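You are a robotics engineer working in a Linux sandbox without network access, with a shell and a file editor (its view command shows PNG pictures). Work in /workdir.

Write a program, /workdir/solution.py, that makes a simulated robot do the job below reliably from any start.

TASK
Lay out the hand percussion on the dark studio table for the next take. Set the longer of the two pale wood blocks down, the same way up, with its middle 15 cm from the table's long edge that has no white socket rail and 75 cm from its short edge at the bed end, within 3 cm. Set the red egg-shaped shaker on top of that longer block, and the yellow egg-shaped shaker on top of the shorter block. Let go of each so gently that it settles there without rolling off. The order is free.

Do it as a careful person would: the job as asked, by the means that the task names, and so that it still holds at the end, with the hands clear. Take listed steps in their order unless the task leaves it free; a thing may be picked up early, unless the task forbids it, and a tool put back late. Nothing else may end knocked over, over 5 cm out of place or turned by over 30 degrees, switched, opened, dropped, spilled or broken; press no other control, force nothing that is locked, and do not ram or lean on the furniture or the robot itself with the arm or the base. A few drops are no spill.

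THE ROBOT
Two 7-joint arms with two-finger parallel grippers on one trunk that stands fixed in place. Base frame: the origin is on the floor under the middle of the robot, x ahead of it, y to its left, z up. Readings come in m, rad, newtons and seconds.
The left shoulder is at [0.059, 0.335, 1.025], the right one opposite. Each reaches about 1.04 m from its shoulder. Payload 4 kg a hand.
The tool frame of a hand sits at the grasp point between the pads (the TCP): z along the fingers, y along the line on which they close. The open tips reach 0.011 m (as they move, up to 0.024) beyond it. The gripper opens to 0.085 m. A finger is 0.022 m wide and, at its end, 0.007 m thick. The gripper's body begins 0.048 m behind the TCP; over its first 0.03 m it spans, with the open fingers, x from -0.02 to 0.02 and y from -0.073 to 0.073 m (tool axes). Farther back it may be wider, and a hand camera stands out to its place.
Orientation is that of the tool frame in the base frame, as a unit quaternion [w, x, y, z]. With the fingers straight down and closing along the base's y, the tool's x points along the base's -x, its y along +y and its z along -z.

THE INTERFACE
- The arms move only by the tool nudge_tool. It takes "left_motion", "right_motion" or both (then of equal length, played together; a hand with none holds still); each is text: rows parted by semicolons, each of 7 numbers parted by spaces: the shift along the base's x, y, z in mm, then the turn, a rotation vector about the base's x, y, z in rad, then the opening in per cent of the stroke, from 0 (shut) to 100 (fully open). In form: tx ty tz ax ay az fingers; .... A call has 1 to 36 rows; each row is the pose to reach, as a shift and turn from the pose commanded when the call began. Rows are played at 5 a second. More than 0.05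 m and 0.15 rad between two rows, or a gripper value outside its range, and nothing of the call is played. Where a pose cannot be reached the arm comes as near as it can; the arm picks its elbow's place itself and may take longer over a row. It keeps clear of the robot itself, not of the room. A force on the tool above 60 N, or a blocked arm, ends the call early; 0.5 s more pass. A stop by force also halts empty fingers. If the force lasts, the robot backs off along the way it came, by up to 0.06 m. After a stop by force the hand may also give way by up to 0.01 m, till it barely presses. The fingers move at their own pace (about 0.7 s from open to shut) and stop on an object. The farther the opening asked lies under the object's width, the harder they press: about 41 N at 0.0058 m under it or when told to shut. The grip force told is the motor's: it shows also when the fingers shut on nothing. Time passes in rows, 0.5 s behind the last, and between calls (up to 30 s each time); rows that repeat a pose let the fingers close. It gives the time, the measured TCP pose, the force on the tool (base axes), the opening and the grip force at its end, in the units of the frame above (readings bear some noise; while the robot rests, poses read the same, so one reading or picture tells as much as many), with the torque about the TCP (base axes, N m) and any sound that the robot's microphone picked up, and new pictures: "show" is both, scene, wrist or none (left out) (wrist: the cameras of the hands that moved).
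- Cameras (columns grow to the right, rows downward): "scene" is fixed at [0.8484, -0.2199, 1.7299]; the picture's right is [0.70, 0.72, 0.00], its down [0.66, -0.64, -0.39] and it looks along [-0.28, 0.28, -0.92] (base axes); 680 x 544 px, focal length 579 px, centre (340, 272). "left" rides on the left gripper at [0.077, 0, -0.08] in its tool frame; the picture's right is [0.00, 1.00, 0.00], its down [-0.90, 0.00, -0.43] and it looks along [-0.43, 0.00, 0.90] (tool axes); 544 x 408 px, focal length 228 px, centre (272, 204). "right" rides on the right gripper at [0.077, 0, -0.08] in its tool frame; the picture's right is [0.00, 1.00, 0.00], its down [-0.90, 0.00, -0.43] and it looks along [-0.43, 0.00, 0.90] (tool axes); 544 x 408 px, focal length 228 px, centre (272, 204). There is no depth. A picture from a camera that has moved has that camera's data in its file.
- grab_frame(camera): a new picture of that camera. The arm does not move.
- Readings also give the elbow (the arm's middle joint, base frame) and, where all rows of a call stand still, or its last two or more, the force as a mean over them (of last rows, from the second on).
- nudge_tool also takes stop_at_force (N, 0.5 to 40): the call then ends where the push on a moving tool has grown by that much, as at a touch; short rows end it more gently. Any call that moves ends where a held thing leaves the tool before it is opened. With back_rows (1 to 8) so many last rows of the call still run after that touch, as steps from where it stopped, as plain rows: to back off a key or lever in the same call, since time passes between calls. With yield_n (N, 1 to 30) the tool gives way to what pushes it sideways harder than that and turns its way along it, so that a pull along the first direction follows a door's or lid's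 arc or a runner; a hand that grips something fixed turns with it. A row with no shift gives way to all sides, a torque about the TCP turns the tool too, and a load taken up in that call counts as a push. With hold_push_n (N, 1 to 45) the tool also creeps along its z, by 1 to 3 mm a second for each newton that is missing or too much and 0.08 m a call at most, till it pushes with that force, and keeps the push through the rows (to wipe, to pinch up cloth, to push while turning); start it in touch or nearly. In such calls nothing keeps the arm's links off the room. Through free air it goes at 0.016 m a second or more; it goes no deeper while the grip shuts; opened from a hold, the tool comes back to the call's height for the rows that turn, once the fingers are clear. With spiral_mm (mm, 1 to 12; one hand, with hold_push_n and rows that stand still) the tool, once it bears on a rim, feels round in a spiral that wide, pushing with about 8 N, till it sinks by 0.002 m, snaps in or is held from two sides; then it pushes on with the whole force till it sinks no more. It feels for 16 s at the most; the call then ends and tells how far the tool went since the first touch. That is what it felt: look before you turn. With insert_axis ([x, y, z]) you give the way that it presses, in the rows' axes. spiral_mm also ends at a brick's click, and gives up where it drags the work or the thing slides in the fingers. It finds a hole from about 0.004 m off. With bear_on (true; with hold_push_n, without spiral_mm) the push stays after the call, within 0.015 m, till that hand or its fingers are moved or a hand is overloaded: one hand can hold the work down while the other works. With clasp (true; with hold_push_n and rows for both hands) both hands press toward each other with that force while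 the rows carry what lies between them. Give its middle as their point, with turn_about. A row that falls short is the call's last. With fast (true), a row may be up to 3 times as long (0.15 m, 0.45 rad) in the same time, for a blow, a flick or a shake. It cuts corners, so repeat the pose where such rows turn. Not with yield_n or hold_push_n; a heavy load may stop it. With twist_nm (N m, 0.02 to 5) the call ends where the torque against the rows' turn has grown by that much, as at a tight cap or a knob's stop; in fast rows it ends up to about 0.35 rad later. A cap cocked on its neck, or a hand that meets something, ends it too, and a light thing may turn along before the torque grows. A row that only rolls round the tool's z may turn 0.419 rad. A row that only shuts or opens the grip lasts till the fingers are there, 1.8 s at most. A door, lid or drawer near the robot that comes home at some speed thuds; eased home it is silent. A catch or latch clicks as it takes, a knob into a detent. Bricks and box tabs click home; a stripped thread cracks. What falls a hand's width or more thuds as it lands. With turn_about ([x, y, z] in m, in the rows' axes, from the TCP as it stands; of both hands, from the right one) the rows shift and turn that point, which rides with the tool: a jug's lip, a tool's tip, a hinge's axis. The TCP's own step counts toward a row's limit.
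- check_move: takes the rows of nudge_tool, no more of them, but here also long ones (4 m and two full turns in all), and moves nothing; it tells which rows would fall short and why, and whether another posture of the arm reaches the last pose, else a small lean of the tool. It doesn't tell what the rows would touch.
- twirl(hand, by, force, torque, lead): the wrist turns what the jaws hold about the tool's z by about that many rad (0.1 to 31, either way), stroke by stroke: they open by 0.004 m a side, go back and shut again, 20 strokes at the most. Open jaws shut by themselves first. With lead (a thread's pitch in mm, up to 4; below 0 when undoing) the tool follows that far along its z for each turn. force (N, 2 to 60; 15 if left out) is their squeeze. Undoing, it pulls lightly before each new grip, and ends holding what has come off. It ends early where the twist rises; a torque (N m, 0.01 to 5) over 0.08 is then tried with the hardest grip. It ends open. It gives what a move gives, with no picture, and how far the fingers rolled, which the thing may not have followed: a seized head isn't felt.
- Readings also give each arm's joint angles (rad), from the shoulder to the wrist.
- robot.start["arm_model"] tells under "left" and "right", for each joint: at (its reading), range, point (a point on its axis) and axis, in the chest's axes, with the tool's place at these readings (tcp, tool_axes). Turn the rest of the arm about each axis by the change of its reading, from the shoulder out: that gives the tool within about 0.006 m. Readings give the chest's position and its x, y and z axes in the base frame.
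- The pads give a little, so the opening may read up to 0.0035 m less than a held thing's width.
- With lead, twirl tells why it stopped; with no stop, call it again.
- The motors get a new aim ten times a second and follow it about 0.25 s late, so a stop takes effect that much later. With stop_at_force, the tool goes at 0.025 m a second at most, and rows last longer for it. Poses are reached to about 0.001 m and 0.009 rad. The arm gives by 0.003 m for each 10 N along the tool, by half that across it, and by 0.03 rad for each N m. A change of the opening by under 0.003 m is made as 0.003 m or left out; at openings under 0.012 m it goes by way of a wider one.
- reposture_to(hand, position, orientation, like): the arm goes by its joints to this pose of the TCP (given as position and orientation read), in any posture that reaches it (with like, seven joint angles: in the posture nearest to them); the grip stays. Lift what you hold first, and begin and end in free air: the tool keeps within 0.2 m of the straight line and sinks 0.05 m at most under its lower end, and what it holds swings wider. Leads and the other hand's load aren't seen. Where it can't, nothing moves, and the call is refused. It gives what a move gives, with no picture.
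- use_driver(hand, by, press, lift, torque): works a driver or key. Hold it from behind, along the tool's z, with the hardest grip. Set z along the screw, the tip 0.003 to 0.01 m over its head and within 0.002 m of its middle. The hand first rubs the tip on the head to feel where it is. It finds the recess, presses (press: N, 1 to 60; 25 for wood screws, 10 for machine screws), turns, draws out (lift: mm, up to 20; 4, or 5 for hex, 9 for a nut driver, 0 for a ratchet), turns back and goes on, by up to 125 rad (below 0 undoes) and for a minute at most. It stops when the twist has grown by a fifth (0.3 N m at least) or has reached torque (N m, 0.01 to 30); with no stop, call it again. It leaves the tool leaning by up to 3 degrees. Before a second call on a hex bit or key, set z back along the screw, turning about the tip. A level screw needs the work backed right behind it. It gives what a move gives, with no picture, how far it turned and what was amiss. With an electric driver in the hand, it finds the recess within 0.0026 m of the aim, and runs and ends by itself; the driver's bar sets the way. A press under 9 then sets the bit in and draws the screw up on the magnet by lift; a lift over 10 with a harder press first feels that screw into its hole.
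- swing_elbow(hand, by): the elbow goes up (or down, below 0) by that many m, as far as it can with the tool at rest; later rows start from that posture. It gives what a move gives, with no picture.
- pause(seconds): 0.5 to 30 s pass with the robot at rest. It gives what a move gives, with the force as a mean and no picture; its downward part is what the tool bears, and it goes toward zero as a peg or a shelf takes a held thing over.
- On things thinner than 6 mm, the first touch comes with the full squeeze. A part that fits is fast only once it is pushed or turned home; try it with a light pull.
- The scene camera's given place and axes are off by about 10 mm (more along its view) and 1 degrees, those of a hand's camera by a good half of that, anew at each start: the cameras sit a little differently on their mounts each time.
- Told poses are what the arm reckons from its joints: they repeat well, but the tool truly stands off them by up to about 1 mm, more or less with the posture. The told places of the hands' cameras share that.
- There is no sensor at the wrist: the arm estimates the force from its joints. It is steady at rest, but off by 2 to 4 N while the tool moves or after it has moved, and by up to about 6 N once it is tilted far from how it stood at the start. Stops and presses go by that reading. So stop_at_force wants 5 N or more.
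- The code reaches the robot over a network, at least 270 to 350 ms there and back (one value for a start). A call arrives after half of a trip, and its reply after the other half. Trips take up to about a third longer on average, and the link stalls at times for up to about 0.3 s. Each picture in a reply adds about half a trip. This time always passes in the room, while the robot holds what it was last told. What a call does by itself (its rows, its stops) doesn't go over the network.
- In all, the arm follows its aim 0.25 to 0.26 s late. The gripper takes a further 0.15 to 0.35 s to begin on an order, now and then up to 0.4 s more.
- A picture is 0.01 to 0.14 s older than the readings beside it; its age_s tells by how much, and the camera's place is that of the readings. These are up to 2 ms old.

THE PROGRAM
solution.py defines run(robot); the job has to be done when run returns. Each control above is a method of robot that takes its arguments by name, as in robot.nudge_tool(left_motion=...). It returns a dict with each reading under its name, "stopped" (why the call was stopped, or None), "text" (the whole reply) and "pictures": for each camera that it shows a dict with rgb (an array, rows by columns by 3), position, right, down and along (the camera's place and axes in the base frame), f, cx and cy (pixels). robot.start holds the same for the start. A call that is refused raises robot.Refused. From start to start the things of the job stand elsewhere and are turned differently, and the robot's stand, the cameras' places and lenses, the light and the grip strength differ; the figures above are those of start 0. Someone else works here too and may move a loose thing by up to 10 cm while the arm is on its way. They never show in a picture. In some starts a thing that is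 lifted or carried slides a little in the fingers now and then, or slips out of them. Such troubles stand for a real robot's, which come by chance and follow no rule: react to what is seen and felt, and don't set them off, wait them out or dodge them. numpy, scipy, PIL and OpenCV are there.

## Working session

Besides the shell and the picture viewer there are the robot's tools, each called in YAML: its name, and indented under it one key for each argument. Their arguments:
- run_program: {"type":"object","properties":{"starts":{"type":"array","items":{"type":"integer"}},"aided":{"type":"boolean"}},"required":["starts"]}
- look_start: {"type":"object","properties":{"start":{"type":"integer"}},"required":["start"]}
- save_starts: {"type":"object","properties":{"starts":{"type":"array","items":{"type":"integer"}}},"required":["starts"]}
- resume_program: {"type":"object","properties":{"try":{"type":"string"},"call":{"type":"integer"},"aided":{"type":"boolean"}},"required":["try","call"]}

Start 0 reads:
t: 0.0
left_position: [0.5045, 0.1995, 1.0309]
left_orientation: [0.0, 0.001, 1.0, -0.001]
left_ft_force: [0.0, 0.0, 0.0]
left_wrist_torque: [0.0, 0.0, 0.0]
left_opening: 0.0853
left_grasp_force: 0.1
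left_joint angles: [-0.134, 0.464, -0.66, 1.408, 0.283, 1.365, 2.613]
left_elbow: [0.2422, 0.3609, 1.4028]
right_position: [0.5127, -0.1799, 1.0408]
right_orientation: [0.001, 0.0, 1.0, 0.001]
right_ft_force: [0.0, 0.0, 0.0]
right_wrist_torque: [0.0, 0.0, 0.0]
right_opening: 0.0853
right_grasp_force: 0.2
right_joint angles: [-0.155, 0.527, -0.805, 1.332, 0.375, 1.433, 2.512]
right_elbow: [0.2641, -0.3692, 1.3911]
chest position: [-0.0001, 0.0, 1.0249]
chest axes: [[1.0, 0.0, 0.0], [0.0, 1.0, 0.0], [0.0, 0.0, 1.0]]
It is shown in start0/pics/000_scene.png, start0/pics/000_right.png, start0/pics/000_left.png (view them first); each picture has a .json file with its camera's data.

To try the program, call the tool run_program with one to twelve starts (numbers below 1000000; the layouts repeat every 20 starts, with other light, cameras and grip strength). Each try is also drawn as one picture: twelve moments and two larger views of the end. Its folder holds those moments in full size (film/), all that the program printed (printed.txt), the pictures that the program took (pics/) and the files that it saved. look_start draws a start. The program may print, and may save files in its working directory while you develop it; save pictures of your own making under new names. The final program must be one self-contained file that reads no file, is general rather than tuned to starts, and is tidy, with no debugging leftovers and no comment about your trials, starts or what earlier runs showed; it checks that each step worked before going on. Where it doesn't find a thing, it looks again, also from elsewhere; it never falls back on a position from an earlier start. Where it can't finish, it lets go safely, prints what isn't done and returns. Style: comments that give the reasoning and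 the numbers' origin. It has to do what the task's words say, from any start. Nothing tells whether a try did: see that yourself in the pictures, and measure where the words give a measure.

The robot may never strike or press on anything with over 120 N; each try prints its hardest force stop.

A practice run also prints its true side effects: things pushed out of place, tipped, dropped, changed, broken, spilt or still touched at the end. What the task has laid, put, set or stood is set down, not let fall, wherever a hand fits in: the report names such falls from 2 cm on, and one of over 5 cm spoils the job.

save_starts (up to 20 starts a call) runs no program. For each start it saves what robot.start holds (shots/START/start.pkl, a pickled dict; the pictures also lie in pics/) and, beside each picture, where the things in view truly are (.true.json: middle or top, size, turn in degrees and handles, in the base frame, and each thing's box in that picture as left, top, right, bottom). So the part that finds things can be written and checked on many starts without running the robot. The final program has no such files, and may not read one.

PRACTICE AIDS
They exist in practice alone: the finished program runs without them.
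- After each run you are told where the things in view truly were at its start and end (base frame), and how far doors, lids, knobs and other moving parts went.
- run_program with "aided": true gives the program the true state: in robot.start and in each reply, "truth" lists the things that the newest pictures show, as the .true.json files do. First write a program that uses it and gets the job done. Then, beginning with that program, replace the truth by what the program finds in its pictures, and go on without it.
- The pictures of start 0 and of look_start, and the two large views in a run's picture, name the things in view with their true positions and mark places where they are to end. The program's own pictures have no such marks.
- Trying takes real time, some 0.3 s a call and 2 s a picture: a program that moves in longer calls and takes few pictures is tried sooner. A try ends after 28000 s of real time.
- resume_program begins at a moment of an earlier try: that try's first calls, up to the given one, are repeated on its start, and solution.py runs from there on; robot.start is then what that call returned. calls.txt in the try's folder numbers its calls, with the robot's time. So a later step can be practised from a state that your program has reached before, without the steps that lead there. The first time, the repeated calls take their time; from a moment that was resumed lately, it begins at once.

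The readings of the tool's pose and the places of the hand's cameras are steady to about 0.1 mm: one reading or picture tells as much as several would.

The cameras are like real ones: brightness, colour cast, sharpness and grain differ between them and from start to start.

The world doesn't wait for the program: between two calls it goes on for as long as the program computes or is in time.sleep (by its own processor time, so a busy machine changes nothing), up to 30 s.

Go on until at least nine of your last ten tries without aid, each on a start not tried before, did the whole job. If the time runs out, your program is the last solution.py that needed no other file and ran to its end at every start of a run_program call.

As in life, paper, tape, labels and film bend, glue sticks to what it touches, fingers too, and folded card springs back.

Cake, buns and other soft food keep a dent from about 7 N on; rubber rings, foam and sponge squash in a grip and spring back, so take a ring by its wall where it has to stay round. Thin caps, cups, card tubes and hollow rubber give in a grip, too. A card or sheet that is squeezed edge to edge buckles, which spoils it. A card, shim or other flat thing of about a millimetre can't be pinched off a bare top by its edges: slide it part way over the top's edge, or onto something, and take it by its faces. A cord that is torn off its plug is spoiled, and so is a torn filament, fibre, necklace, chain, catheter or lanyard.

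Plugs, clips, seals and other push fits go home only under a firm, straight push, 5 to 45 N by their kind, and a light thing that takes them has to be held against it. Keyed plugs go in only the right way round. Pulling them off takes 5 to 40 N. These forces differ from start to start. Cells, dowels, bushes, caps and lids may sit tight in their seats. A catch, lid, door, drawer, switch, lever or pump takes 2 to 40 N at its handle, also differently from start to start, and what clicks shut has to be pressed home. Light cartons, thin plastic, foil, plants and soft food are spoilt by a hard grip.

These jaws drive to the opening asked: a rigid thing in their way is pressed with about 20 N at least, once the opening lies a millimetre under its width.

```bash
cd /workdir; ls -laR . | head -50; cat start0/pics/*.json; nproc; free -g; python3 -V
```

```text
.:
total 16
drwxr-xr-x  4 agent agent 4096 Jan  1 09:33 .
drwxr-xr-x 22 root  root  4096 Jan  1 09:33 ..
drwxr-xr-x  2 agent agent 4096 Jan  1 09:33 pics
drwxr-xr-x  3 agent agent 4096 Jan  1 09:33 start0

./pics:
total 8
drwxr-xr-x 2 agent agent 4096 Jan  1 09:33 .
drwxr-xr-x 4 agent agent 4096 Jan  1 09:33 ..

./start0:
total 12
drwxr-xr-x 3 agent agent 4096 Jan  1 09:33 .
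drwxr-xr-x 4 agent agent 4096 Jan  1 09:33 ..
drwxr-xr-x 2 agent agent 4096 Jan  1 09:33 pics

./start0/pics:
total 1216
drwxr-xr-x 2 agent agent   4096 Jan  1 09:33 .
drwxr-xr-x 3 agent agent   4096 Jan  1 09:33 ..
-rw-r--r-- 1 agent agent    196 Jan  1  1970 000_left.json
-rw-r--r-- 1 agent agent 306633 Jan  1  1970 000_left.png
-rw-r--r-- 1 agent agent    194 Jan  1  1970 000_right.json
-rw-r--r-- 1 agent agent 332183 Jan  1  1970 000_right.png
-rw-r--r-- 1 agent agent    195 Jan  1  1970 000_scene.json
-rw-r--r-- 1 agent agent 581188 Jan  1  1970 000_scene.png
{"position": [0.4278, 0.1993, 1.1107], "right": [0.0026, 1.0, -0.0013], "down": [0.9025, -0.0018, 0.4307], "along": [0.4307, -0.0023, -0.9025], "f": 227.9, "cx": 272.0, "cy": 204.0, "age_s": 0.04}{"position": [0.4361, -0.1788, 1.1219], "right": [0.0011, 1.0, 0.0016], "down": [0.9019, -0.0017, 0.4317], "along": [0.4317, 0.001, -0.9019], "f": 227.9, "cx": 272.0, "cy": 204.0, "age_s": 0.03}{"position": [0.8484, -0.2199, 1.7299], "right": [0.698, 0.7161, 0.0], "down": [0.6582, -0.6415, -0.394], "along": [-0.2821, 0.275, -0.9191], "f": 579.1, "cx": 340.0, "cy": 272.0, "age_s": 0.112}2
               total        used        free      shared  buff/cache   available
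Mem:               3           0           3           0           0           3
Swap:              0           0           0
Python 3.13.15
```

View /workdir/start0/pics/000_scene.png

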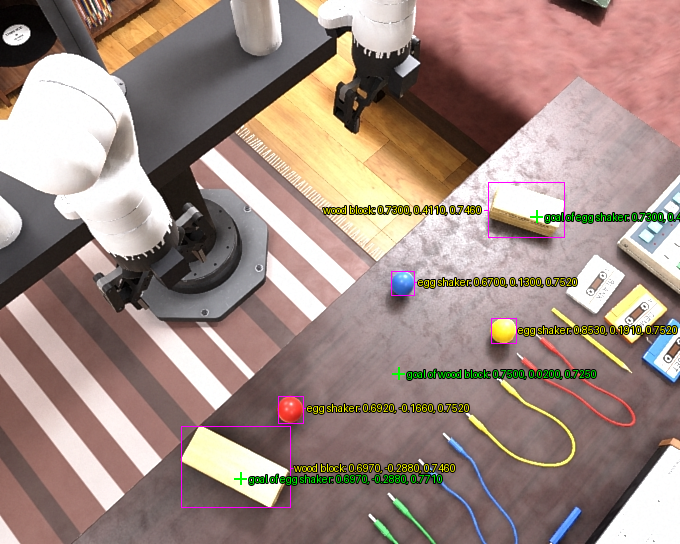

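View /workdir/start0/pics/000_right.png

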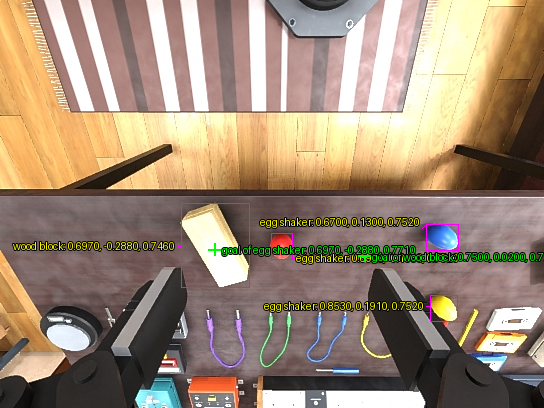

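View /workdir/start0/pics/000_left.png

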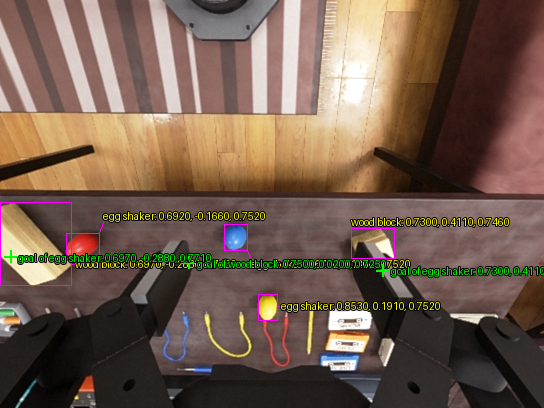

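save_starts:
  starts: [0,1,2,3,4,5,6,7,8,9,10,11,12,13,14,15,16,17,18,19]

```text
shots/0: start.pkl, pics/000_scene.true.json, pics/000_right.true.json, pics/000_left.true.json
shots/1: start.pkl, pics/000_scene.true.json, pics/000_right.true.json, pics/000_left.true.json
shots/2: start.pkl, pics/000_scene.true.json, pics/000_right.true.json, pics/000_left.true.json
shots/3: start.pkl, pics/000_scene.true.json, pics/000_right.true.json, pics/000_left.true.json
shots/4: start.pkl, pics/000_scene.true.json, pics/000_right.true.json, pics/000_left.true.json
shots/5: start.pkl, pics/000_scene.true.json, pics/000_right.true.json, pics/000_left.true.json
shots/6: start.pkl, pics/000_scene.true.json, pics/000_right.true.json, pics/000_left.true.json
shots/7: start.pkl, pics/000_scene.true.json, pics/000_right.true.json, pics/000_left.true.json
shots/8: start.pkl, pics/000_scene.true.json, pics/000_right.true.json, pics/000_left.true.json
shots/9: start.pkl, pics/000_scene.true.json, pics/000_right.true.json, pics/000_left.true.json
shots/10: start.pkl, pics/000_scene.true.json, pics/000_right.true.json, pics/000_left.true.json
shots/11: start.pkl, pics/000_scene.true.json, pics/000_right.true.json, pics/000_left.true.json
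shots/12: start.pkl, pics/000_scene.true.json, pics/000_right.true.json, pics/000_left.true.json
shots/13: start.pkl, pics/000_scene.true.json, pics/000_right.true.json, pics/000_left.true.json
shots/14: start.pkl, pics/000_scene.true.json, pics/000_right.true.json, pics/000_left.true.json
shots/15: start.pkl, pics/000_scene.true.json, pics/000_right.true.json, pics/000_left.true.json
shots/16: start.pkl, pics/000_scene.true.json, pics/000_right.true.json, pics/000_left.true.json
shots/17: start.pkl, pics/000_scene.true.json, pics/000_right.true.json, pics/000_left.true.json
shots/18: start.pkl, pics/000_scene.true.json, pics/000_right.true.json, pics/000_left.true.json
shots/19: start.pkl, pics/000_scene.true.json, pics/000_right.true.json, pics/000_left.true.json
```

```bash
cd /workdir; ls -R shots/0; cat shots/0/pics/*.true.json; python3 -c "
import pickle
d=pickle.load(open('shots/0/start.pkl','rb'))
for k,v in d.items():
    if k=='pictures':
        for c,p in v.items(): print(c,{a:(b.shape if hasattr(b,'shape') and a=='rgb' else b) for a,b in p.items()})
    else: print(k,repr(v))
"
```

```text
shots/0:
pics
start.pkl

shots/0/pics:
000_left.json
000_left.png
000_left.true.json
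000_right.json
000_right.png
000_right.true.json
000_scene.json
000_scene.png
000_scene.true.json
{"time_s": 0.0, "things": [{"name": "wood block", "centre": [0.697, -0.288, 0.746], "size": [0.16, 0.06, 0.043], "yaw": 20.0, "tilt": 0, "foot_top_z": [0.725, 0.768], "box": [0, 202, 71, 285]}, {"name": "studio table front", "top": [0.73, 0.01, 0.725], "size": [0.24, 1.48], "yaw": 0.0}, {"name": "egg shaker", "centre": [0.692, -0.166, 0.752], "size": [0.042, 0.042, 0.055], "yaw": -46.0, "tilt": 0, "foot_top_z": [0.725, 0.78], "box": [66, 233, 99, 258]}, {"name": "egg shaker", "centre": [0.853, 0.191, 0.752], "size": [0.042, 0.042, 0.055], "yaw": 40.0, "tilt": 0, "foot_top_z": [0.725, 0.78], "box": [258, 294, 277, 320]}, {"name": "wood block", "centre": [0.73, 0.411, 0.746], "size": [0.125, 0.06, 0.043], "yaw": 25.0, "tilt": 0, "foot_top_z": [0.725, 0.768], "box": [351, 228, 394, 258]}, {"name": "egg shaker", "centre": [0.67, 0.13, 0.752], "size": [0.042, 0.042, 0.055], "yaw": 0.0, "tilt": 0, "foot_top_z": [0.725, 0.78], "box": [224, 224, 247, 250]}]}{"time_s": 0.0, "things": [{"name": "wood block", "centre": [0.697, -0.288, 0.746], "size": [0.16, 0.06, 0.043], "yaw": 20.0, "tilt": 0, "foot_top_z": [0.725, 0.768], "box": [181, 203, 249, 287]}, {"name": "studio table front", "top": [0.73, 0.01, 0.725], "size": [0.24, 1.48], "yaw": 0.0}, {"name": "egg shaker", "centre": [0.692, -0.166, 0.752], "size": [0.042, 0.042, 0.055], "yaw": -46.0, "tilt": 0, "foot_top_z": [0.725, 0.78], "box": [271, 233, 292, 259]}, {"name": "egg shaker", "centre": [0.853, 0.191, 0.752], "size": [0.042, 0.042, 0.055], "yaw": 40.0, "tilt": 0, "foot_top_z": [0.725, 0.78], "box": [430, 295, 457, 321]}, {"name": "wood block", "centre": [0.73, 0.411, 0.746], "size": [0.125, 0.06, 0.043], "yaw": 25.0, "tilt":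 0, "foot_top_z": [0.725, 0.768]}, {"name": "egg shaker", "centre": [0.67, 0.13, 0.752], "size": [0.042, 0.042, 0.055], "yaw": 0.0, "tilt": 0, "foot_top_z": [0.725, 0.78], "box": [426, 224, 458, 250]}]}{"time_s": 0.0, "things": [{"name": "wood block", "centre": [0.697, -0.288, 0.746], "size": [0.16, 0.06, 0.043], "yaw": 20.0, "tilt": 0, "foot_top_z": [0.725, 0.768], "box": [181, 426, 290, 507]}, {"name": "studio table front", "top": [0.73, 0.01, 0.725], "size": [0.24, 1.48], "yaw": 0.0}, {"name": "egg shaker", "centre": [0.692, -0.166, 0.752], "size": [0.042, 0.042, 0.055], "yaw": -46.0, "tilt": 0, "foot_top_z": [0.725, 0.78], "box": [278, 396, 303, 423]}, {"name": "egg shaker", "centre": [0.853, 0.191, 0.752], "size": [0.042, 0.042, 0.055], "yaw": 40.0, "tilt": 0, "foot_top_z": [0.725, 0.78], "box": [491, 318, 516, 343]}, {"name": "wood block", "centre": [0.73, 0.411, 0.746], "size": [0.125, 0.06, 0.043], "yaw": 25.0, "tilt": 0, "foot_top_z": [0.725, 0.768], "box": [488, 182, 564, 237]}, {"name": "egg shaker", "centre": [0.67, 0.13, 0.752], "size": [0.042, 0.042, 0.055], "yaw": 0.0, "tilt": 0, "foot_top_z": [0.725, 0.78], "box": [391, 271, 414, 295]}]}stopped None
text 't: 0.0\nleft_position: [0.5045, 0.1995, 1.0309]\nleft_orientation: [0.0, 0.001, 1.0, -0.001]\nleft_ft_force: [0.0, 0.0, 0.0]\nleft_wrist_torque: [0.0, 0.0, 0.0]\nleft_opening: 0.0853\nleft_grasp_force: 0.1\nleft_joint angles: [-0.134, 0.464, -0.66, 1.408, 0.283, 1.365, 2.613]\nleft_elbow: [0.2422, 0.3609, 1.4028]\nright_position: [0.5127, -0.1799, 1.0408]\nright_orientation: [0.001, 0.0, 1.0, 0.001]\nright_ft_force: [0.0, 0.0, 0.0]\nright_wrist_torque: [0.0, 0.0, 0.0]\nright_opening: 0.0853\nright_grasp_force: 0.2\nright_joint angles: [-0.155, 0.527, -0.805, 1.332, 0.375, 1.433, 2.512]\nright_elbow: [0.2641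, -0.3692, 1.3911]\nchest position: [-0.0001, 0.0, 1.0249]\nchest axes: [[1.0, 0.0, 0.0], [0.0, 1.0, 0.0], [0.0, 0.0, 1.0]]'
t 0.0
left_position [0.5045, 0.1995, 1.0309]
left_orientation [0.0, 0.001, 1.0, -0.001]
left_ft_force [0.0, 0.0, 0.0]
left_wrist_torque [0.0, 0.0, 0.0]
left_opening 0.0853
left_grasp_force 0.1
left_joint angles [-0.134, 0.464, -0.66, 1.408, 0.283, 1.365, 2.613]
left_elbow [0.2422, 0.3609, 1.4028]
right_position [0.5127, -0.1799, 1.0408]
right_orientation [0.001, 0.0, 1.0, 0.001]
right_ft_force [0.0, 0.0, 0.0]
right_wrist_torque [0.0, 0.0, 0.0]
right_opening 0.0853
right_grasp_force 0.2
right_joint angles [-0.155, 0.527, -0.805, 1.332, 0.375, 1.433, 2.512]
right_elbow [0.2641, -0.3692, 1.3911]
chest position [-0.0001, 0.0, 1.0249]
chest axes [[1.0, 0.0, 0.0], [0.0, 1.0, 0.0], [0.0, 0.0, 1.0]]
scene {'position': array([ 0.8484, -0.2199,  1.7299]), 'right': array([0.698 , 0.7161, 0.    ]), 'down': array([ 0.6582, -0.6415, -0.394 ]), 'along': array([-0.2821,  0.275 , -0.9191]), 'f': 579.1, 'cx': 340.0, 'cy': 272.0, 'age_s': 0.112, 'rgb': (544, 680, 3)}
right {'position': array([ 0.4361, -0.1788,  1.1219]), 'right': array([0.0011, 1.    , 0.0016]), 'down': array([ 0.9019, -0.0017,  0.4317]), 'along': array([ 0.4317,  0.001 , -0.9019]), 'f': 227.9, 'cx': 272.0, 'cy': 204.0, 'age_s': 0.03, 'rgb': (408, 544, 3)}
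left {'position': array([0.4278, 0.1993, 1.1107]), 'right': array([ 0.0026,  1.    , -0.0013]), 'down': array([ 0.9025, -0.0018,  0.4307]), 'along': array([ 0.4307, -0.0023, -0.9025]), 'f': 227.9, 'cx': 272.0, 'cy': 204.0, 'age_s': 0.04, 'rgb': (408, 544, 3)}
arm_model {'left': {'at': [-0.13456, 0.46356, -0.65956, 1.40883, 0.28292, 1.36415, 2.61276], 'range': [[-3.05433, 3.05433], [-2.19911, 2.19911], [-3.05433, 3.05433], [0.03491, 2.53073], [-3.05433, 3.05433], [-2.04204, 2.04204], [-3.05433, 3.05433]], 'point': [[0.06, 0.33, -0.1284], [0.0593, 0.3353, 0.0], [0.1516, 0.3543, 0.1882], [0.2421, 0.3614, 0.3781], [0.4152, 0.2526, 0.3372], [0.5045, 0.1999, 0.3156], [0.5044, 0.1996, 0.1481]], 'axis': [[0.0, 0.0, -1.0], [-0.1342, 0.991, 0.0], [0.4431, 0.06, 0.8945], [0.4371, 0.8566, -0.274], [0.8439, -0.496, -0.2044], [0.5066, 0.8622, -0.0008], [0.0003, -0.0011, -1.0]], 'slides': [False, False, False, False, False, False, False], 'tcp': [0.5045, 0.1994, 0.0061], 'tool_axes': [[-1.0, 0.0023, -0.0003], [0.0023, 1.0, -0.0011], [0.0003, -0.0011, -1.0]]}, 'right': {'at': [-0.15481, 0.52779, -0.80477, 1.33238, 0.37455, 1.43326, 2.51101], 'range': [[-3.05433, 3.05433], [-2.19911, 2.19911], [-3.05433, 3.05433], [0.03491, 2.53073], [-3.05433, 3.05433], [-2.04204, 2.04204], [-3.05433, 3.05433]], 'point': [[0.06, -0.33, -0.1284], [0.0592, -0.3353, 0.0], [0.1629, -0.358, 0.1818], [0.2643, -0.3693, 0.3658], [0.4279, -0.2427, 0.34], [0.5126, -0.1807, 0.3256], [0.5128, -0.1803, 0.1582]], 'axis': [[0.0, 0.0, 1.0], [0.1543, 0.988, 0.0], [-0.4976, 0.0777, -0.8639], [-0.5082, 0.781, 0.363], [-0.8006, -0.5838, 0.1352], [-0.5891, 0.808, 0.0006], [-0.0013, -0.0016, 1.0]], 'slides': [False, False, False, False, False, False, False], 'tcp': [0.5129, -0.18, 0.0161], 'tool_axes': [[-1.0, 0.0006, -0.0013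], [0.0006, 1.0, 0.0016], [0.0013, 0.0016, -1.0]]}}
```

```bash
cd /workdir; cat > tr.py <<'E'
import json,pickle,sys
import numpy as np
def truth(s):
    out={}
    for c in ('scene','left','right'):
        for t in json.load(open(f'shots/{s}/pics/000_{c}.true.json'))['things']:
            k=(t['name'],tuple(t.get('centre',t.get('top'))))
            out.setdefault(k,dict(t)).setdefault('boxes',{})[c]=t.get('box')
    return list(out.values())
def start(s): return pickle.load(open(f'shots/{s}/start.pkl','rb'))
if __name__=='__main__':
  for s in map(int,sys.argv[1:]):
    d=start(s)
    print('---',s,d['left_position'],d['right_position'],d['chest position'],d['pictures']['scene']['position'],d['pictures']['scene']['f'],d['pictures']['left']['f'])
    for t in sorted(truth(s),key=lambda t:t['name']):
        print('  ',t['name'],t.get('centre',t.get('top')),t['size'],t['yaw'],t.get('tilt'),t.get('foot_top_z'),[c[0] for c,b in t['boxes'].items() if b])
E
python3 tr.py $(seq 0 19)
python3 -c "
from tr import *
from PIL import Image
for g in range(5):
    im=Image.new('RGB',(1360,1088))
    for i in range(4):
        im.paste(Image.fromarray(start(g*4+i)['pictures']['scene']['rgb']),((i%2)*680,(i//2)*544))
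    im.save(f'/tmp/sc{g}.png')
"
```

```text
--- 0 [0.5045, 0.1995, 1.0309] [0.5127, -0.1799, 1.0408] [-0.0001, 0.0, 1.0249] [ 0.8484 -0.2199  1.7299] 579.1 227.9
   egg shaker [0.692, -0.166, 0.752] [0.042, 0.042, 0.055] -46.0 0 [0.725, 0.78] ['s', 'l', 'r']
   egg shaker [0.853, 0.191, 0.752] [0.042, 0.042, 0.055] 40.0 0 [0.725, 0.78] ['s', 'l', 'r']
   egg shaker [0.67, 0.13, 0.752] [0.042, 0.042, 0.055] 0.0 0 [0.725, 0.78] ['s', 'l', 'r']
   studio table front [0.73, 0.01, 0.725] [0.24, 1.48] 0.0 None None []
   wood block [0.697, -0.288, 0.746] [0.16, 0.06, 0.043] 20.0 0 [0.725, 0.768] ['s', 'l', 'r']
   wood block [0.73, 0.411, 0.746] [0.125, 0.06, 0.043] 25.0 0 [0.725, 0.768] ['s', 'l']
--- 1 [0.4806, 0.2538, 1.0224] [0.5694, -0.2632, 0.9629] [-0.0001, 0.0, 1.0249] [0.7196 0.0389 1.7849] 571.6 227.9
   egg shaker [0.831, -0.146, 0.752] [0.042, 0.042, 0.055] 135.0 0 [0.725, 0.78] ['s', 'l', 'r']
   egg shaker [0.836, 0.33, 0.752] [0.042, 0.042, 0.055] 179.0 0 [0.725, 0.78] ['s', 'l']
   egg shaker [0.67, 0.18, 0.752] [0.042, 0.042, 0.055] 0.0 0 [0.725, 0.78] ['s', 'l', 'r']
   green patch cable plug [0.929, -0.137, 0.729] [0.009, 0.009, 0.037] -91.0 90 [0.725, 0.734] ['s', 'r']
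   purple instrument cable plug [0.941, -0.285, 0.731] [0.012, 0.012, 0.051] -91.0 90 [0.725, 0.737] ['s', 'l', 'r']
   purple instrument cable plug [0.941, -0.215, 0.731] [0.012, 0.012, 0.051] 91.0 90 [0.725, 0.737] ['s', 'l', 'r']
   rechargeable battery [0.897, -0.379, 0.735] [0.049, 0.013, 0.013] -90.0 0 [0.729, 0.742] ['s', 'l', 'r']
   rechargeable battery [0.925, -0.379, 0.735] [0.049, 0.013, 0.013] -90.0 0 [0.729, 0.742] ['s', 'l', 'r']
   studio table front [0.73, 0.06, 0.725] [0.24, 1.48] 0.0 None None []
   wood block [0.748, -0.313, 0.746] [0.16, 0.06, 0.043] 20.0 0 [0.725, 0.768] ['s', 'l', 'r']
   wood block [0.699, 0.371, 0.746] [0.125, 0.06, 0.043] 124.0 0 [0.725, 0.768] ['s', 'l']
--- 2 [0.5652, 0.316, 0.9699] [0.4999, -0.2131, 0.9749] [-0.0001, 0.0002, 1.0245] [0.8272 0.0756 1.7006] 644.0 227.9
   cassette [0.915, 0.44, 0.731] [0.1, 0.064, 0.012] -86.0 0 [0.725, 0.737] ['s', 'l']
   egg shaker [0.805, -0.093, 0.752] [0.042, 0.042, 0.055] 138.0 0 [0.725, 0.78] ['s', 'l', 'r']
   egg shaker [0.806, 0.243, 0.752] [0.042, 0.042, 0.055] -58.0 0 [0.725, 0.78] ['s', 'l', 'r']
   egg shaker [0.67, 0.18, 0.752] [0.042, 0.042, 0.055] 0.0 0 [0.725, 0.78] ['s', 'l', 'r']
   red patch cable plug [0.929, 0.286, 0.729] [0.009, 0.009, 0.037] -91.0 90 [0.725, 0.734] ['s', 'l', 'r']
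   red patch cable plug [0.929, 0.234, 0.729] [0.009, 0.009, 0.037] 90.0 90 [0.725, 0.734] ['s', 'l', 'r']
   studio table front [0.73, 0.06, 0.725] [0.24, 1.48] 0.0 None None []
   wood block [0.737, -0.196, 0.746] [0.16, 0.06, 0.043] 20.0 0 [0.725, 0.768] ['s', 'l', 'r']
   wood block [0.653, 0.376, 0.746] [0.125, 0.06, 0.043] -96.0 0 [0.725, 0.768] ['s', 'l']
--- 3 [0.4845, 0.2453, 1.0468] [0.5001, -0.214, 1.0231] [-0.0003, -0.0, 1.0247] [0.7202 0.1477 1.8039] 487.6 227.9
   egg shaker [0.705, -0.129, 0.752] [0.042, 0.042, 0.055] 160.0 0 [0.725, 0.78] ['s', 'l', 'r']
   egg shaker [0.888, 0.145, 0.752] [0.042, 0.042, 0.055] -84.0 0 [0.725, 0.78] ['s', 'l', 'r']
   egg shaker [0.72, 0.13, 0.752] [0.042, 0.042, 0.055] 0.0 0 [0.725, 0.78] ['s', 'l', 'r']
   studio table front [0.78, 0.01, 0.725] [0.24, 1.48] 0.0 None None []
   wood block [0.762, -0.239, 0.746] [0.16, 0.06, 0.043] 20.0 0 [0.725, 0.768] ['s', 'l', 'r']
   wood block [0.862, 0.385, 0.746] [0.125, 0.06, 0.043] -110.0 0 [0.725, 0.768] ['s', 'l', 'r']
--- 4 [0.4918, 0.231, 1.0246] [0.4947, -0.2246, 1.0069] [-0.0, 0.0001, 1.0247] [0.4979 0.1208 1.7724] 614.6 227.9
   egg shaker [0.68, -0.134, 0.752] [0.042, 0.042, 0.055] -138.0 0 [0.725, 0.78] ['s', 'l', 'r']
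   egg shaker [0.782, 0.227, 0.752] [0.042, 0.042, 0.055] 176.0 0 [0.725, 0.78] ['s', 'l', 'r']
   egg shaker [0.62, 0.18, 0.752] [0.042, 0.042, 0.055] 0.0 0 [0.725, 0.78] ['s', 'l', 'r']
   studio table front [0.68, 0.06, 0.725] [0.24, 1.48] 0.0 None None []
   wood block [0.629, -0.284, 0.746] [0.16, 0.06, 0.043] 20.0 0 [0.725, 0.768] ['s', 'l', 'r']
   wood block [0.729, 0.338, 0.746] [0.125, 0.06, 0.043] -82.0 0 [0.725, 0.768] ['s', 'l', 'r']
--- 5 [0.4471, 0.1067, 1.0479] [0.4839, -0.247, 1.0219] [-0.0001, 0.0, 1.0249] [ 0.9646 -0.2612  1.7229] 613.5 227.9
   egg shaker [0.898, -0.141, 0.752] [0.042, 0.042, 0.055] -70.0 0 [0.725, 0.78] ['s', 'l', 'r']
   egg shaker [0.671, 0.222, 0.752] [0.042, 0.042, 0.055] 47.0 0 [0.725, 0.78] ['s', 'l', 'r']
   egg shaker [0.72, 0.13, 0.752] [0.042, 0.042, 0.055] 0.0 0 [0.725, 0.78] ['s', 'l', 'r']
   studio table front [0.78, 0.01, 0.725] [0.24, 1.48] 0.0 None None []
   wood block [0.761, -0.389, 0.746] [0.16, 0.06, 0.043] 20.0 0 [0.725, 0.768] ['s', 'l', 'r']
   wood block [0.836, 0.224, 0.746] [0.125, 0.06, 0.043] 70.0 0 [0.725, 0.768] ['s', 'l', 'r']
--- 6 [0.4887, 0.2373, 1.0049] [0.5458, -0.2321, 0.9618] [0.0001, 0.0001, 1.0248] [ 0.4123 -0.1446  1.6756] 523.2 227.9
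   egg shaker [0.814, -0.07, 0.752] [0.042, 0.042, 0.055] 104.0 0 [0.725, 0.78] ['s', 'r']
   egg shaker [0.79, 0.281, 0.752] [0.042, 0.042, 0.055] -79.0 0 [0.725, 0.78] ['s', 'l', 'r']
   egg shaker [0.67, 0.18, 0.752] [0.042, 0.042, 0.055] 0.0 0 [0.725, 0.78] ['s', 'l', 'r']
   rechargeable battery [0.897, -0.379, 0.735] [0.049, 0.013, 0.013] -90.0 0 [0.729, 0.742] ['s', 'l', 'r']
   studio table front [0.73, 0.06, 0.725] [0.24, 1.48] 0.0 None None []
   wood block [0.696, -0.202, 0.746] [0.16, 0.06, 0.043] 20.0 0 [0.725, 0.768] ['s', 'l', 'r']
   wood block [0.643, 0.395, 0.746] [0.125, 0.06, 0.043] 76.0 0 [0.725, 0.768] ['s', 'l']
--- 7 [0.4394, 0.134, 1.0643] [0.3591, -0.696, 0.9619] [0.0001, -0.0001, 1.0249] [ 0.9048 -0.2828  2.2299] 679.0 227.9
   egg shaker [0.743, -0.277, 0.752] [0.042, 0.042, 0.055] 136.0 0 [0.725, 0.78] ['s', 'l']
   egg shaker [0.805, 0.202, 0.752] [0.042, 0.042, 0.055] -179.0 0 [0.725, 0.78] ['s', 'l']
   egg shaker [0.72, 0.13, 0.752] [0.042, 0.042, 0.055] 0.0 0 [0.725, 0.78] ['s', 'l']
   studio table front [0.78, 0.01, 0.725] [0.24, 1.48] 0.0 None None []
   wood block [0.717, -0.397, 0.746] [0.16, 0.06, 0.043] 20.0 0 [0.725, 0.768] ['s', 'l']
   wood block [0.715, 0.28, 0.746] [0.125, 0.06, 0.043] 108.0 0 [0.725, 0.768] ['s', 'l']
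--- 8 [0.5277, 0.1292, 1.0125] [0.4763, -0.2623, 1.018] [-0.0002, -0.0, 1.0248] [ 0.754  -0.0057  1.7786] 557.8 227.9
   egg shaker [0.744, -0.195, 0.752] [0.042, 0.042, 0.055] 116.0 0 [0.725, 0.78] ['s', 'l', 'r']
   egg shaker [0.828, 0.21, 0.752] [0.042, 0.042, 0.055] -107.0 0 [0.725, 0.78] ['s', 'l', 'r']
   egg shaker [0.67, 0.13, 0.752] [0.042, 0.042, 0.055] 0.0 0 [0.725, 0.78] ['s', 'l', 'r']
   studio table front [0.73, 0.01, 0.725] [0.24, 1.48] 0.0 None None []
   wood block [0.722, -0.392, 0.746] [0.16, 0.06, 0.043] 20.0 0 [0.725, 0.768] ['s', 'l', 'r']
   wood block [0.696, 0.295, 0.746] [0.125, 0.06, 0.043] 75.0 0 [0.725, 0.768] ['s', 'l', 'r']
--- 9 [0.5055, 0.1996, 1.0534] [0.5162, -0.17, 1.0306] [0.0002, -0.0002, 1.0247] [ 0.79   -0.1879  1.7434] 637.3 227.9
   egg shaker [0.815, -0.169, 0.752] [0.042, 0.042, 0.055] 49.0 0 [0.725, 0.78] ['s', 'l', 'r']
   egg shaker [0.804, 0.407, 0.752] [0.042, 0.042, 0.055] 16.0 0 [0.725, 0.78] ['s', 'l', 'r']
   egg shaker [0.67, 0.13, 0.752] [0.042, 0.042, 0.055] 0.0 0 [0.725, 0.78] ['s', 'l', 'r']
   studio table front [0.73, 0.01, 0.725] [0.24, 1.48] 0.0 None None []
   wood block [0.701, -0.285, 0.746] [0.16, 0.06, 0.043] 20.0 0 [0.725, 0.768] ['s', 'l', 'r']
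   wood block [0.685, 0.384, 0.746] [0.125, 0.06, 0.043] -40.0 0 [0.725, 0.768] ['s', 'l', 'r']
--- 10 [0.5009, 0.2102, 1.024] [0.478, -0.259, 1.0215] [0.0003, -0.0001, 1.0248] [0.8072 0.0362 1.8049] 504.1 227.9
   egg shaker [0.672, -0.208, 0.752] [0.042, 0.042, 0.055] -28.0 0 [0.725, 0.78] ['s', 'l', 'r']
   egg shaker [0.825, 0.156, 0.752] [0.042, 0.042, 0.055] 109.0 0 [0.725, 0.78] ['s', 'l', 'r']
   egg shaker [0.72, 0.08, 0.752] [0.042, 0.042, 0.055] 0.0 0 [0.725, 0.78] ['s', 'l', 'r']
   studio table front [0.78, -0.04, 0.725] [0.24, 1.48] 0.0 None None []
   wood block [0.838, -0.22, 0.746] [0.16, 0.06, 0.043] 20.0 0 [0.725, 0.768] ['s', 'l', 'r']
   wood block [0.829, 0.484, 0.746] [0.125, 0.06, 0.043] 91.0 0 [0.725, 0.768] ['s', 'l']
--- 11 [0.4943, 0.2262, 1.03] [0.5019, -0.2098, 1.0438] [0.0, 0.0001, 1.0248] [0.8485 0.0656 1.7728] 599.4 227.9
   egg shaker [0.724, -0.164, 0.752] [0.042, 0.042, 0.055] 45.0 0 [0.725, 0.78] ['s', 'l', 'r']
   egg shaker [0.742, 0.218, 0.752] [0.042, 0.042, 0.055] -116.0 0 [0.725, 0.78] ['s', 'l', 'r']
   egg shaker [0.67, 0.13, 0.752] [0.042, 0.042, 0.055] 0.0 0 [0.725, 0.78] ['s', 'l', 'r']
   studio table front [0.73, 0.01, 0.725] [0.24, 1.48] 0.0 None None []
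   wood block [0.757, -0.275, 0.746] [0.16, 0.06, 0.043] 20.0 0 [0.725, 0.768] ['s', 'l', 'r']
   wood block [0.784, 0.392, 0.746] [0.125, 0.06, 0.043] -88.0 0 [0.725, 0.768] ['s', 'l', 'r']
--- 12 [0.5271, 0.338, 1.0121] [0.5214, -0.1527, 1.016] [0.0001, 0.0, 1.0249] [0.6101 0.2691 1.817 ] 480.3 227.9
   egg shaker [0.681, -0.068, 0.752] [0.042, 0.042, 0.055] 152.0 0 [0.725, 0.78] ['s', 'l', 'r']
   egg shaker [0.647, 0.405, 0.752] [0.042, 0.042, 0.055] -164.0 0 [0.725, 0.78] ['s', 'l']
   egg shaker [0.62, 0.18, 0.752] [0.042, 0.042, 0.055] 0.0 0 [0.725, 0.78] ['s', 'l', 'r']
   studio table front [0.68, 0.06, 0.725] [0.24, 1.48] 0.0 None None []
   wood block [0.711, -0.239, 0.746] [0.16, 0.06, 0.043] 20.0 0 [0.725, 0.768] ['s', 'l', 'r']
   wood block [0.753, 0.48, 0.746] [0.125, 0.06, 0.043] 109.0 0 [0.725, 0.768] ['s', 'l']
--- 13 [0.547, 0.307, 0.9759] [0.4954, -0.2229, 1.0427] [0.0001, 0.0, 1.0247] [0.7863 0.1161 1.7812] 567.9 227.9
   egg shaker [0.865, -0.148, 0.752] [0.042, 0.042, 0.055] 146.0 0 [0.725, 0.78] ['s', 'l', 'r']
   egg shaker [0.669, 0.083, 0.752] [0.042, 0.042, 0.055] -15.0 0 [0.725, 0.78] ['s', 'l', 'r']
   egg shaker [0.72, 0.18, 0.752] [0.042, 0.042, 0.055] 0.0 0 [0.725, 0.78] ['s', 'l', 'r']
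   studio table front [0.78, 0.06, 0.725] [0.24, 1.48] 0.0 None None []
   wood block [0.733, -0.065, 0.746] [0.16, 0.06, 0.043] 20.0 0 [0.725, 0.768] ['s', 'l', 'r']
   wood block [0.807, 0.456, 0.746] [0.125, 0.06, 0.043] -108.0 0 [0.725, 0.768] ['s', 'l']
--- 14 [0.4459, 0.1109, 1.0373] [0.5339, -0.3285, 0.9711] [-0.0001, -0.0001, 1.0248] [0.8546 0.1157 1.7469] 548.4 227.9
   alkaline battery [0.903, -0.429, 0.735] [0.049, 0.013, 0.013] -90.0 0 [0.729, 0.742] ['s', 'l', 'r']
   egg shaker [0.571, -0.199, 0.752] [0.042, 0.042, 0.055] -41.0 0 [0.725, 0.78] ['s', 'l', 'r']
   egg shaker [0.698, 0.373, 0.752] [0.042, 0.042, 0.055] 93.0 0 [0.725, 0.78] ['s', 'l']
   egg shaker [0.62, 0.13, 0.752] [0.042, 0.042, 0.055] 0.0 0 [0.725, 0.78] ['s', 'l']
   green patch cable plug [0.879, -0.187, 0.729] [0.009, 0.009, 0.037] -91.0 90 [0.725, 0.734] ['s', 'r']
   nine volt battery [0.875, -0.495, 0.737] [0.045, 0.026, 0.017] 0.0 0 [0.729, 0.746] ['s', 'l', 'r']
   parts tray [0.875, -0.46, 0.734] [0.13, 0.1, 0.018] -90.0 0 [0.725, 0.743] ['s', 'l', 'r']
   purple instrument cable plug [0.891, -0.335, 0.731] [0.012, 0.012, 0.051] -91.0 90 [0.725, 0.737] ['s', 'l', 'r']
   purple instrument cable plug [0.891, -0.265, 0.731] [0.012, 0.012, 0.051] 91.0 90 [0.725, 0.737] ['s', 'l', 'r']
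   rechargeable battery [0.847, -0.429, 0.735] [0.049, 0.013, 0.013] -90.0 0 [0.729, 0.742] ['s', 'l', 'r']
   rechargeable battery [0.875, -0.429, 0.735] [0.049, 0.013, 0.013] -90.0 0 [0.729, 0.742] ['s', 'l', 'r']
   studio table front [0.68, 0.01, 0.725] [0.24, 1.48] 0.0 None None []
   wood block [0.685, -0.372, 0.746] [0.16, 0.06, 0.043] 20.0 0 [0.725, 0.768] ['s', 'l', 'r']
   wood block [0.66, 0.235, 0.746] [0.125, 0.06, 0.043] 32.0 0 [0.725, 0.768] ['s', 'l']
--- 15 [0.5527, 0.2966, 0.9776] [0.3152, -0.5663, 1.0585] [0.0, 0.0001, 1.0249] [ 0.4136 -0.0841  1.966 ] 539.8 227.9
   egg shaker [0.898, -0.133, 0.752] [0.042, 0.042, 0.055] 164.0 0 [0.725, 0.78] ['s', 'l']
   egg shaker [0.785, 0.198, 0.752] [0.042, 0.042, 0.055] -103.0 0 [0.725, 0.78] ['s', 'l']
   egg shaker [0.72, 0.13, 0.752] [0.042, 0.042, 0.055] 0.0 0 [0.725, 0.78] ['s']
   studio table front [0.78, 0.01, 0.725] [0.24, 1.48] 0.0 None None []
   wood block [0.778, -0.235, 0.746] [0.16, 0.06, 0.043] 20.0 0 [0.725, 0.768] ['s', 'l']
   wood block [0.688, 0.454, 0.746] [0.125, 0.06, 0.043] -117.0 0 [0.725, 0.768] ['s', 'l']
--- 16 [0.4889, 0.2375, 1.0072] [0.4283, -0.1674, 1.0554] [-0.0001, -0.0002, 1.0248] [ 0.7973 -0.0177  1.7781] 565.0 227.9
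   egg shaker [0.657, -0.187, 0.752] [0.042, 0.042, 0.055] -55.0 0 [0.725, 0.78] ['s', 'l', 'r']
   egg shaker [0.772, 0.408, 0.752] [0.042, 0.042, 0.055] -146.0 0 [0.725, 0.78] ['s', 'l', 'r']
   egg shaker [0.62, 0.13, 0.752] [0.042, 0.042, 0.055] 0.0 0 [0.725, 0.78] ['s', 'l', 'r']
   studio table front [0.68, 0.01, 0.725] [0.24, 1.48] 0.0 None None []
   wood block [0.637, -0.301, 0.746] [0.16, 0.06, 0.043] 20.0 0 [0.725, 0.768] ['s', 'l', 'r']
   wood block [0.646, 0.418, 0.746] [0.125, 0.06, 0.043] 53.0 0 [0.725, 0.768] ['s', 'l', 'r']
--- 17 [0.5337, 0.1033, 0.9567] [0.5225, -0.3484, 0.9962] [0.0002, -0.0001, 1.025] [ 0.6679 -0.2073  1.8117] 480.4 227.9
   egg shaker [0.713, -0.11, 0.752] [0.042, 0.042, 0.055] 12.0 0 [0.725, 0.78] ['s', 'l', 'r']
   egg shaker [0.62, 0.042, 0.752] [0.042, 0.042, 0.055] -90.0 0 [0.725, 0.78] ['s', 'l', 'r']
   egg shaker [0.67, 0.13, 0.752] [0.042, 0.042, 0.055] 0.0 0 [0.725, 0.78] ['s', 'l', 'r']
   studio table front [0.73, 0.01, 0.725] [0.24, 1.48] 0.0 None None []
   wood block [0.685, -0.492, 0.746] [0.16, 0.06, 0.043] 20.0 0 [0.725, 0.768] ['s', 'r']
   wood block [0.76, 0.205, 0.746] [0.125, 0.06, 0.043] -82.0 0 [0.725, 0.768] ['s', 'l', 'r']
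--- 18 [0.5218, 0.1525, 0.9709] [0.3389, -0.7107, 1.0465] [-0.0, -0.0001, 1.0247] [ 0.9736 -0.1851  1.8502] 515.5 227.9
   egg shaker [0.77, -0.293, 0.752] [0.042, 0.042, 0.055] 119.0 0 [0.725, 0.78] ['s', 'l', 'r']
   egg shaker [0.816, 0.173, 0.752] [0.042, 0.042, 0.055] 7.0 0 [0.725, 0.78] ['s', 'l']
   egg shaker [0.72, 0.08, 0.752] [0.042, 0.042, 0.055] 0.0 0 [0.725, 0.78] ['s', 'l']
   studio table front [0.78, -0.04, 0.725] [0.24, 1.48] 0.0 None None []
   wood block [0.769, -0.469, 0.746] [0.16, 0.06, 0.043] 20.0 0 [0.725, 0.768] ['s', 'r']
   wood block [0.79, 0.25, 0.746] [0.125, 0.06, 0.043] 0.0 0 [0.725, 0.768] ['s', 'l']
--- 19 [0.5007, 0.2115, 1.0332] [0.5565, -0.2895, 0.9863] [-0.0, -0.0, 1.0249] [0.7455 0.0727 1.7619] 536.4 227.9
   egg shaker [0.72, -0.241, 0.752] [0.042, 0.042, 0.055] -107.0 0 [0.725, 0.78] ['s', 'l', 'r']
   egg shaker [0.86, 0.152, 0.752] [0.042, 0.042, 0.055] -103.0 0 [0.725, 0.78] ['s', 'l', 'r']
   egg shaker [0.67, 0.13, 0.752] [0.042, 0.042, 0.055] 0.0 0 [0.725, 0.78] ['s', 'l', 'r']
   rechargeable battery [0.897, -0.429, 0.735] [0.049, 0.013, 0.013] -90.0 0 [0.729, 0.742] ['s', 'l', 'r']
   studio table front [0.73, 0.01, 0.725] [0.24, 1.48] 0.0 None None []
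   wood block [0.756, -0.341, 0.746] [0.16, 0.06, 0.043] 20.0 0 [0.725, 0.768] ['s', 'l', 'r']
   wood block [0.689, 0.314, 0.746] [0.125, 0.06, 0.043] 135.0 0 [0.725, 0.768] ['s', 'l']
```

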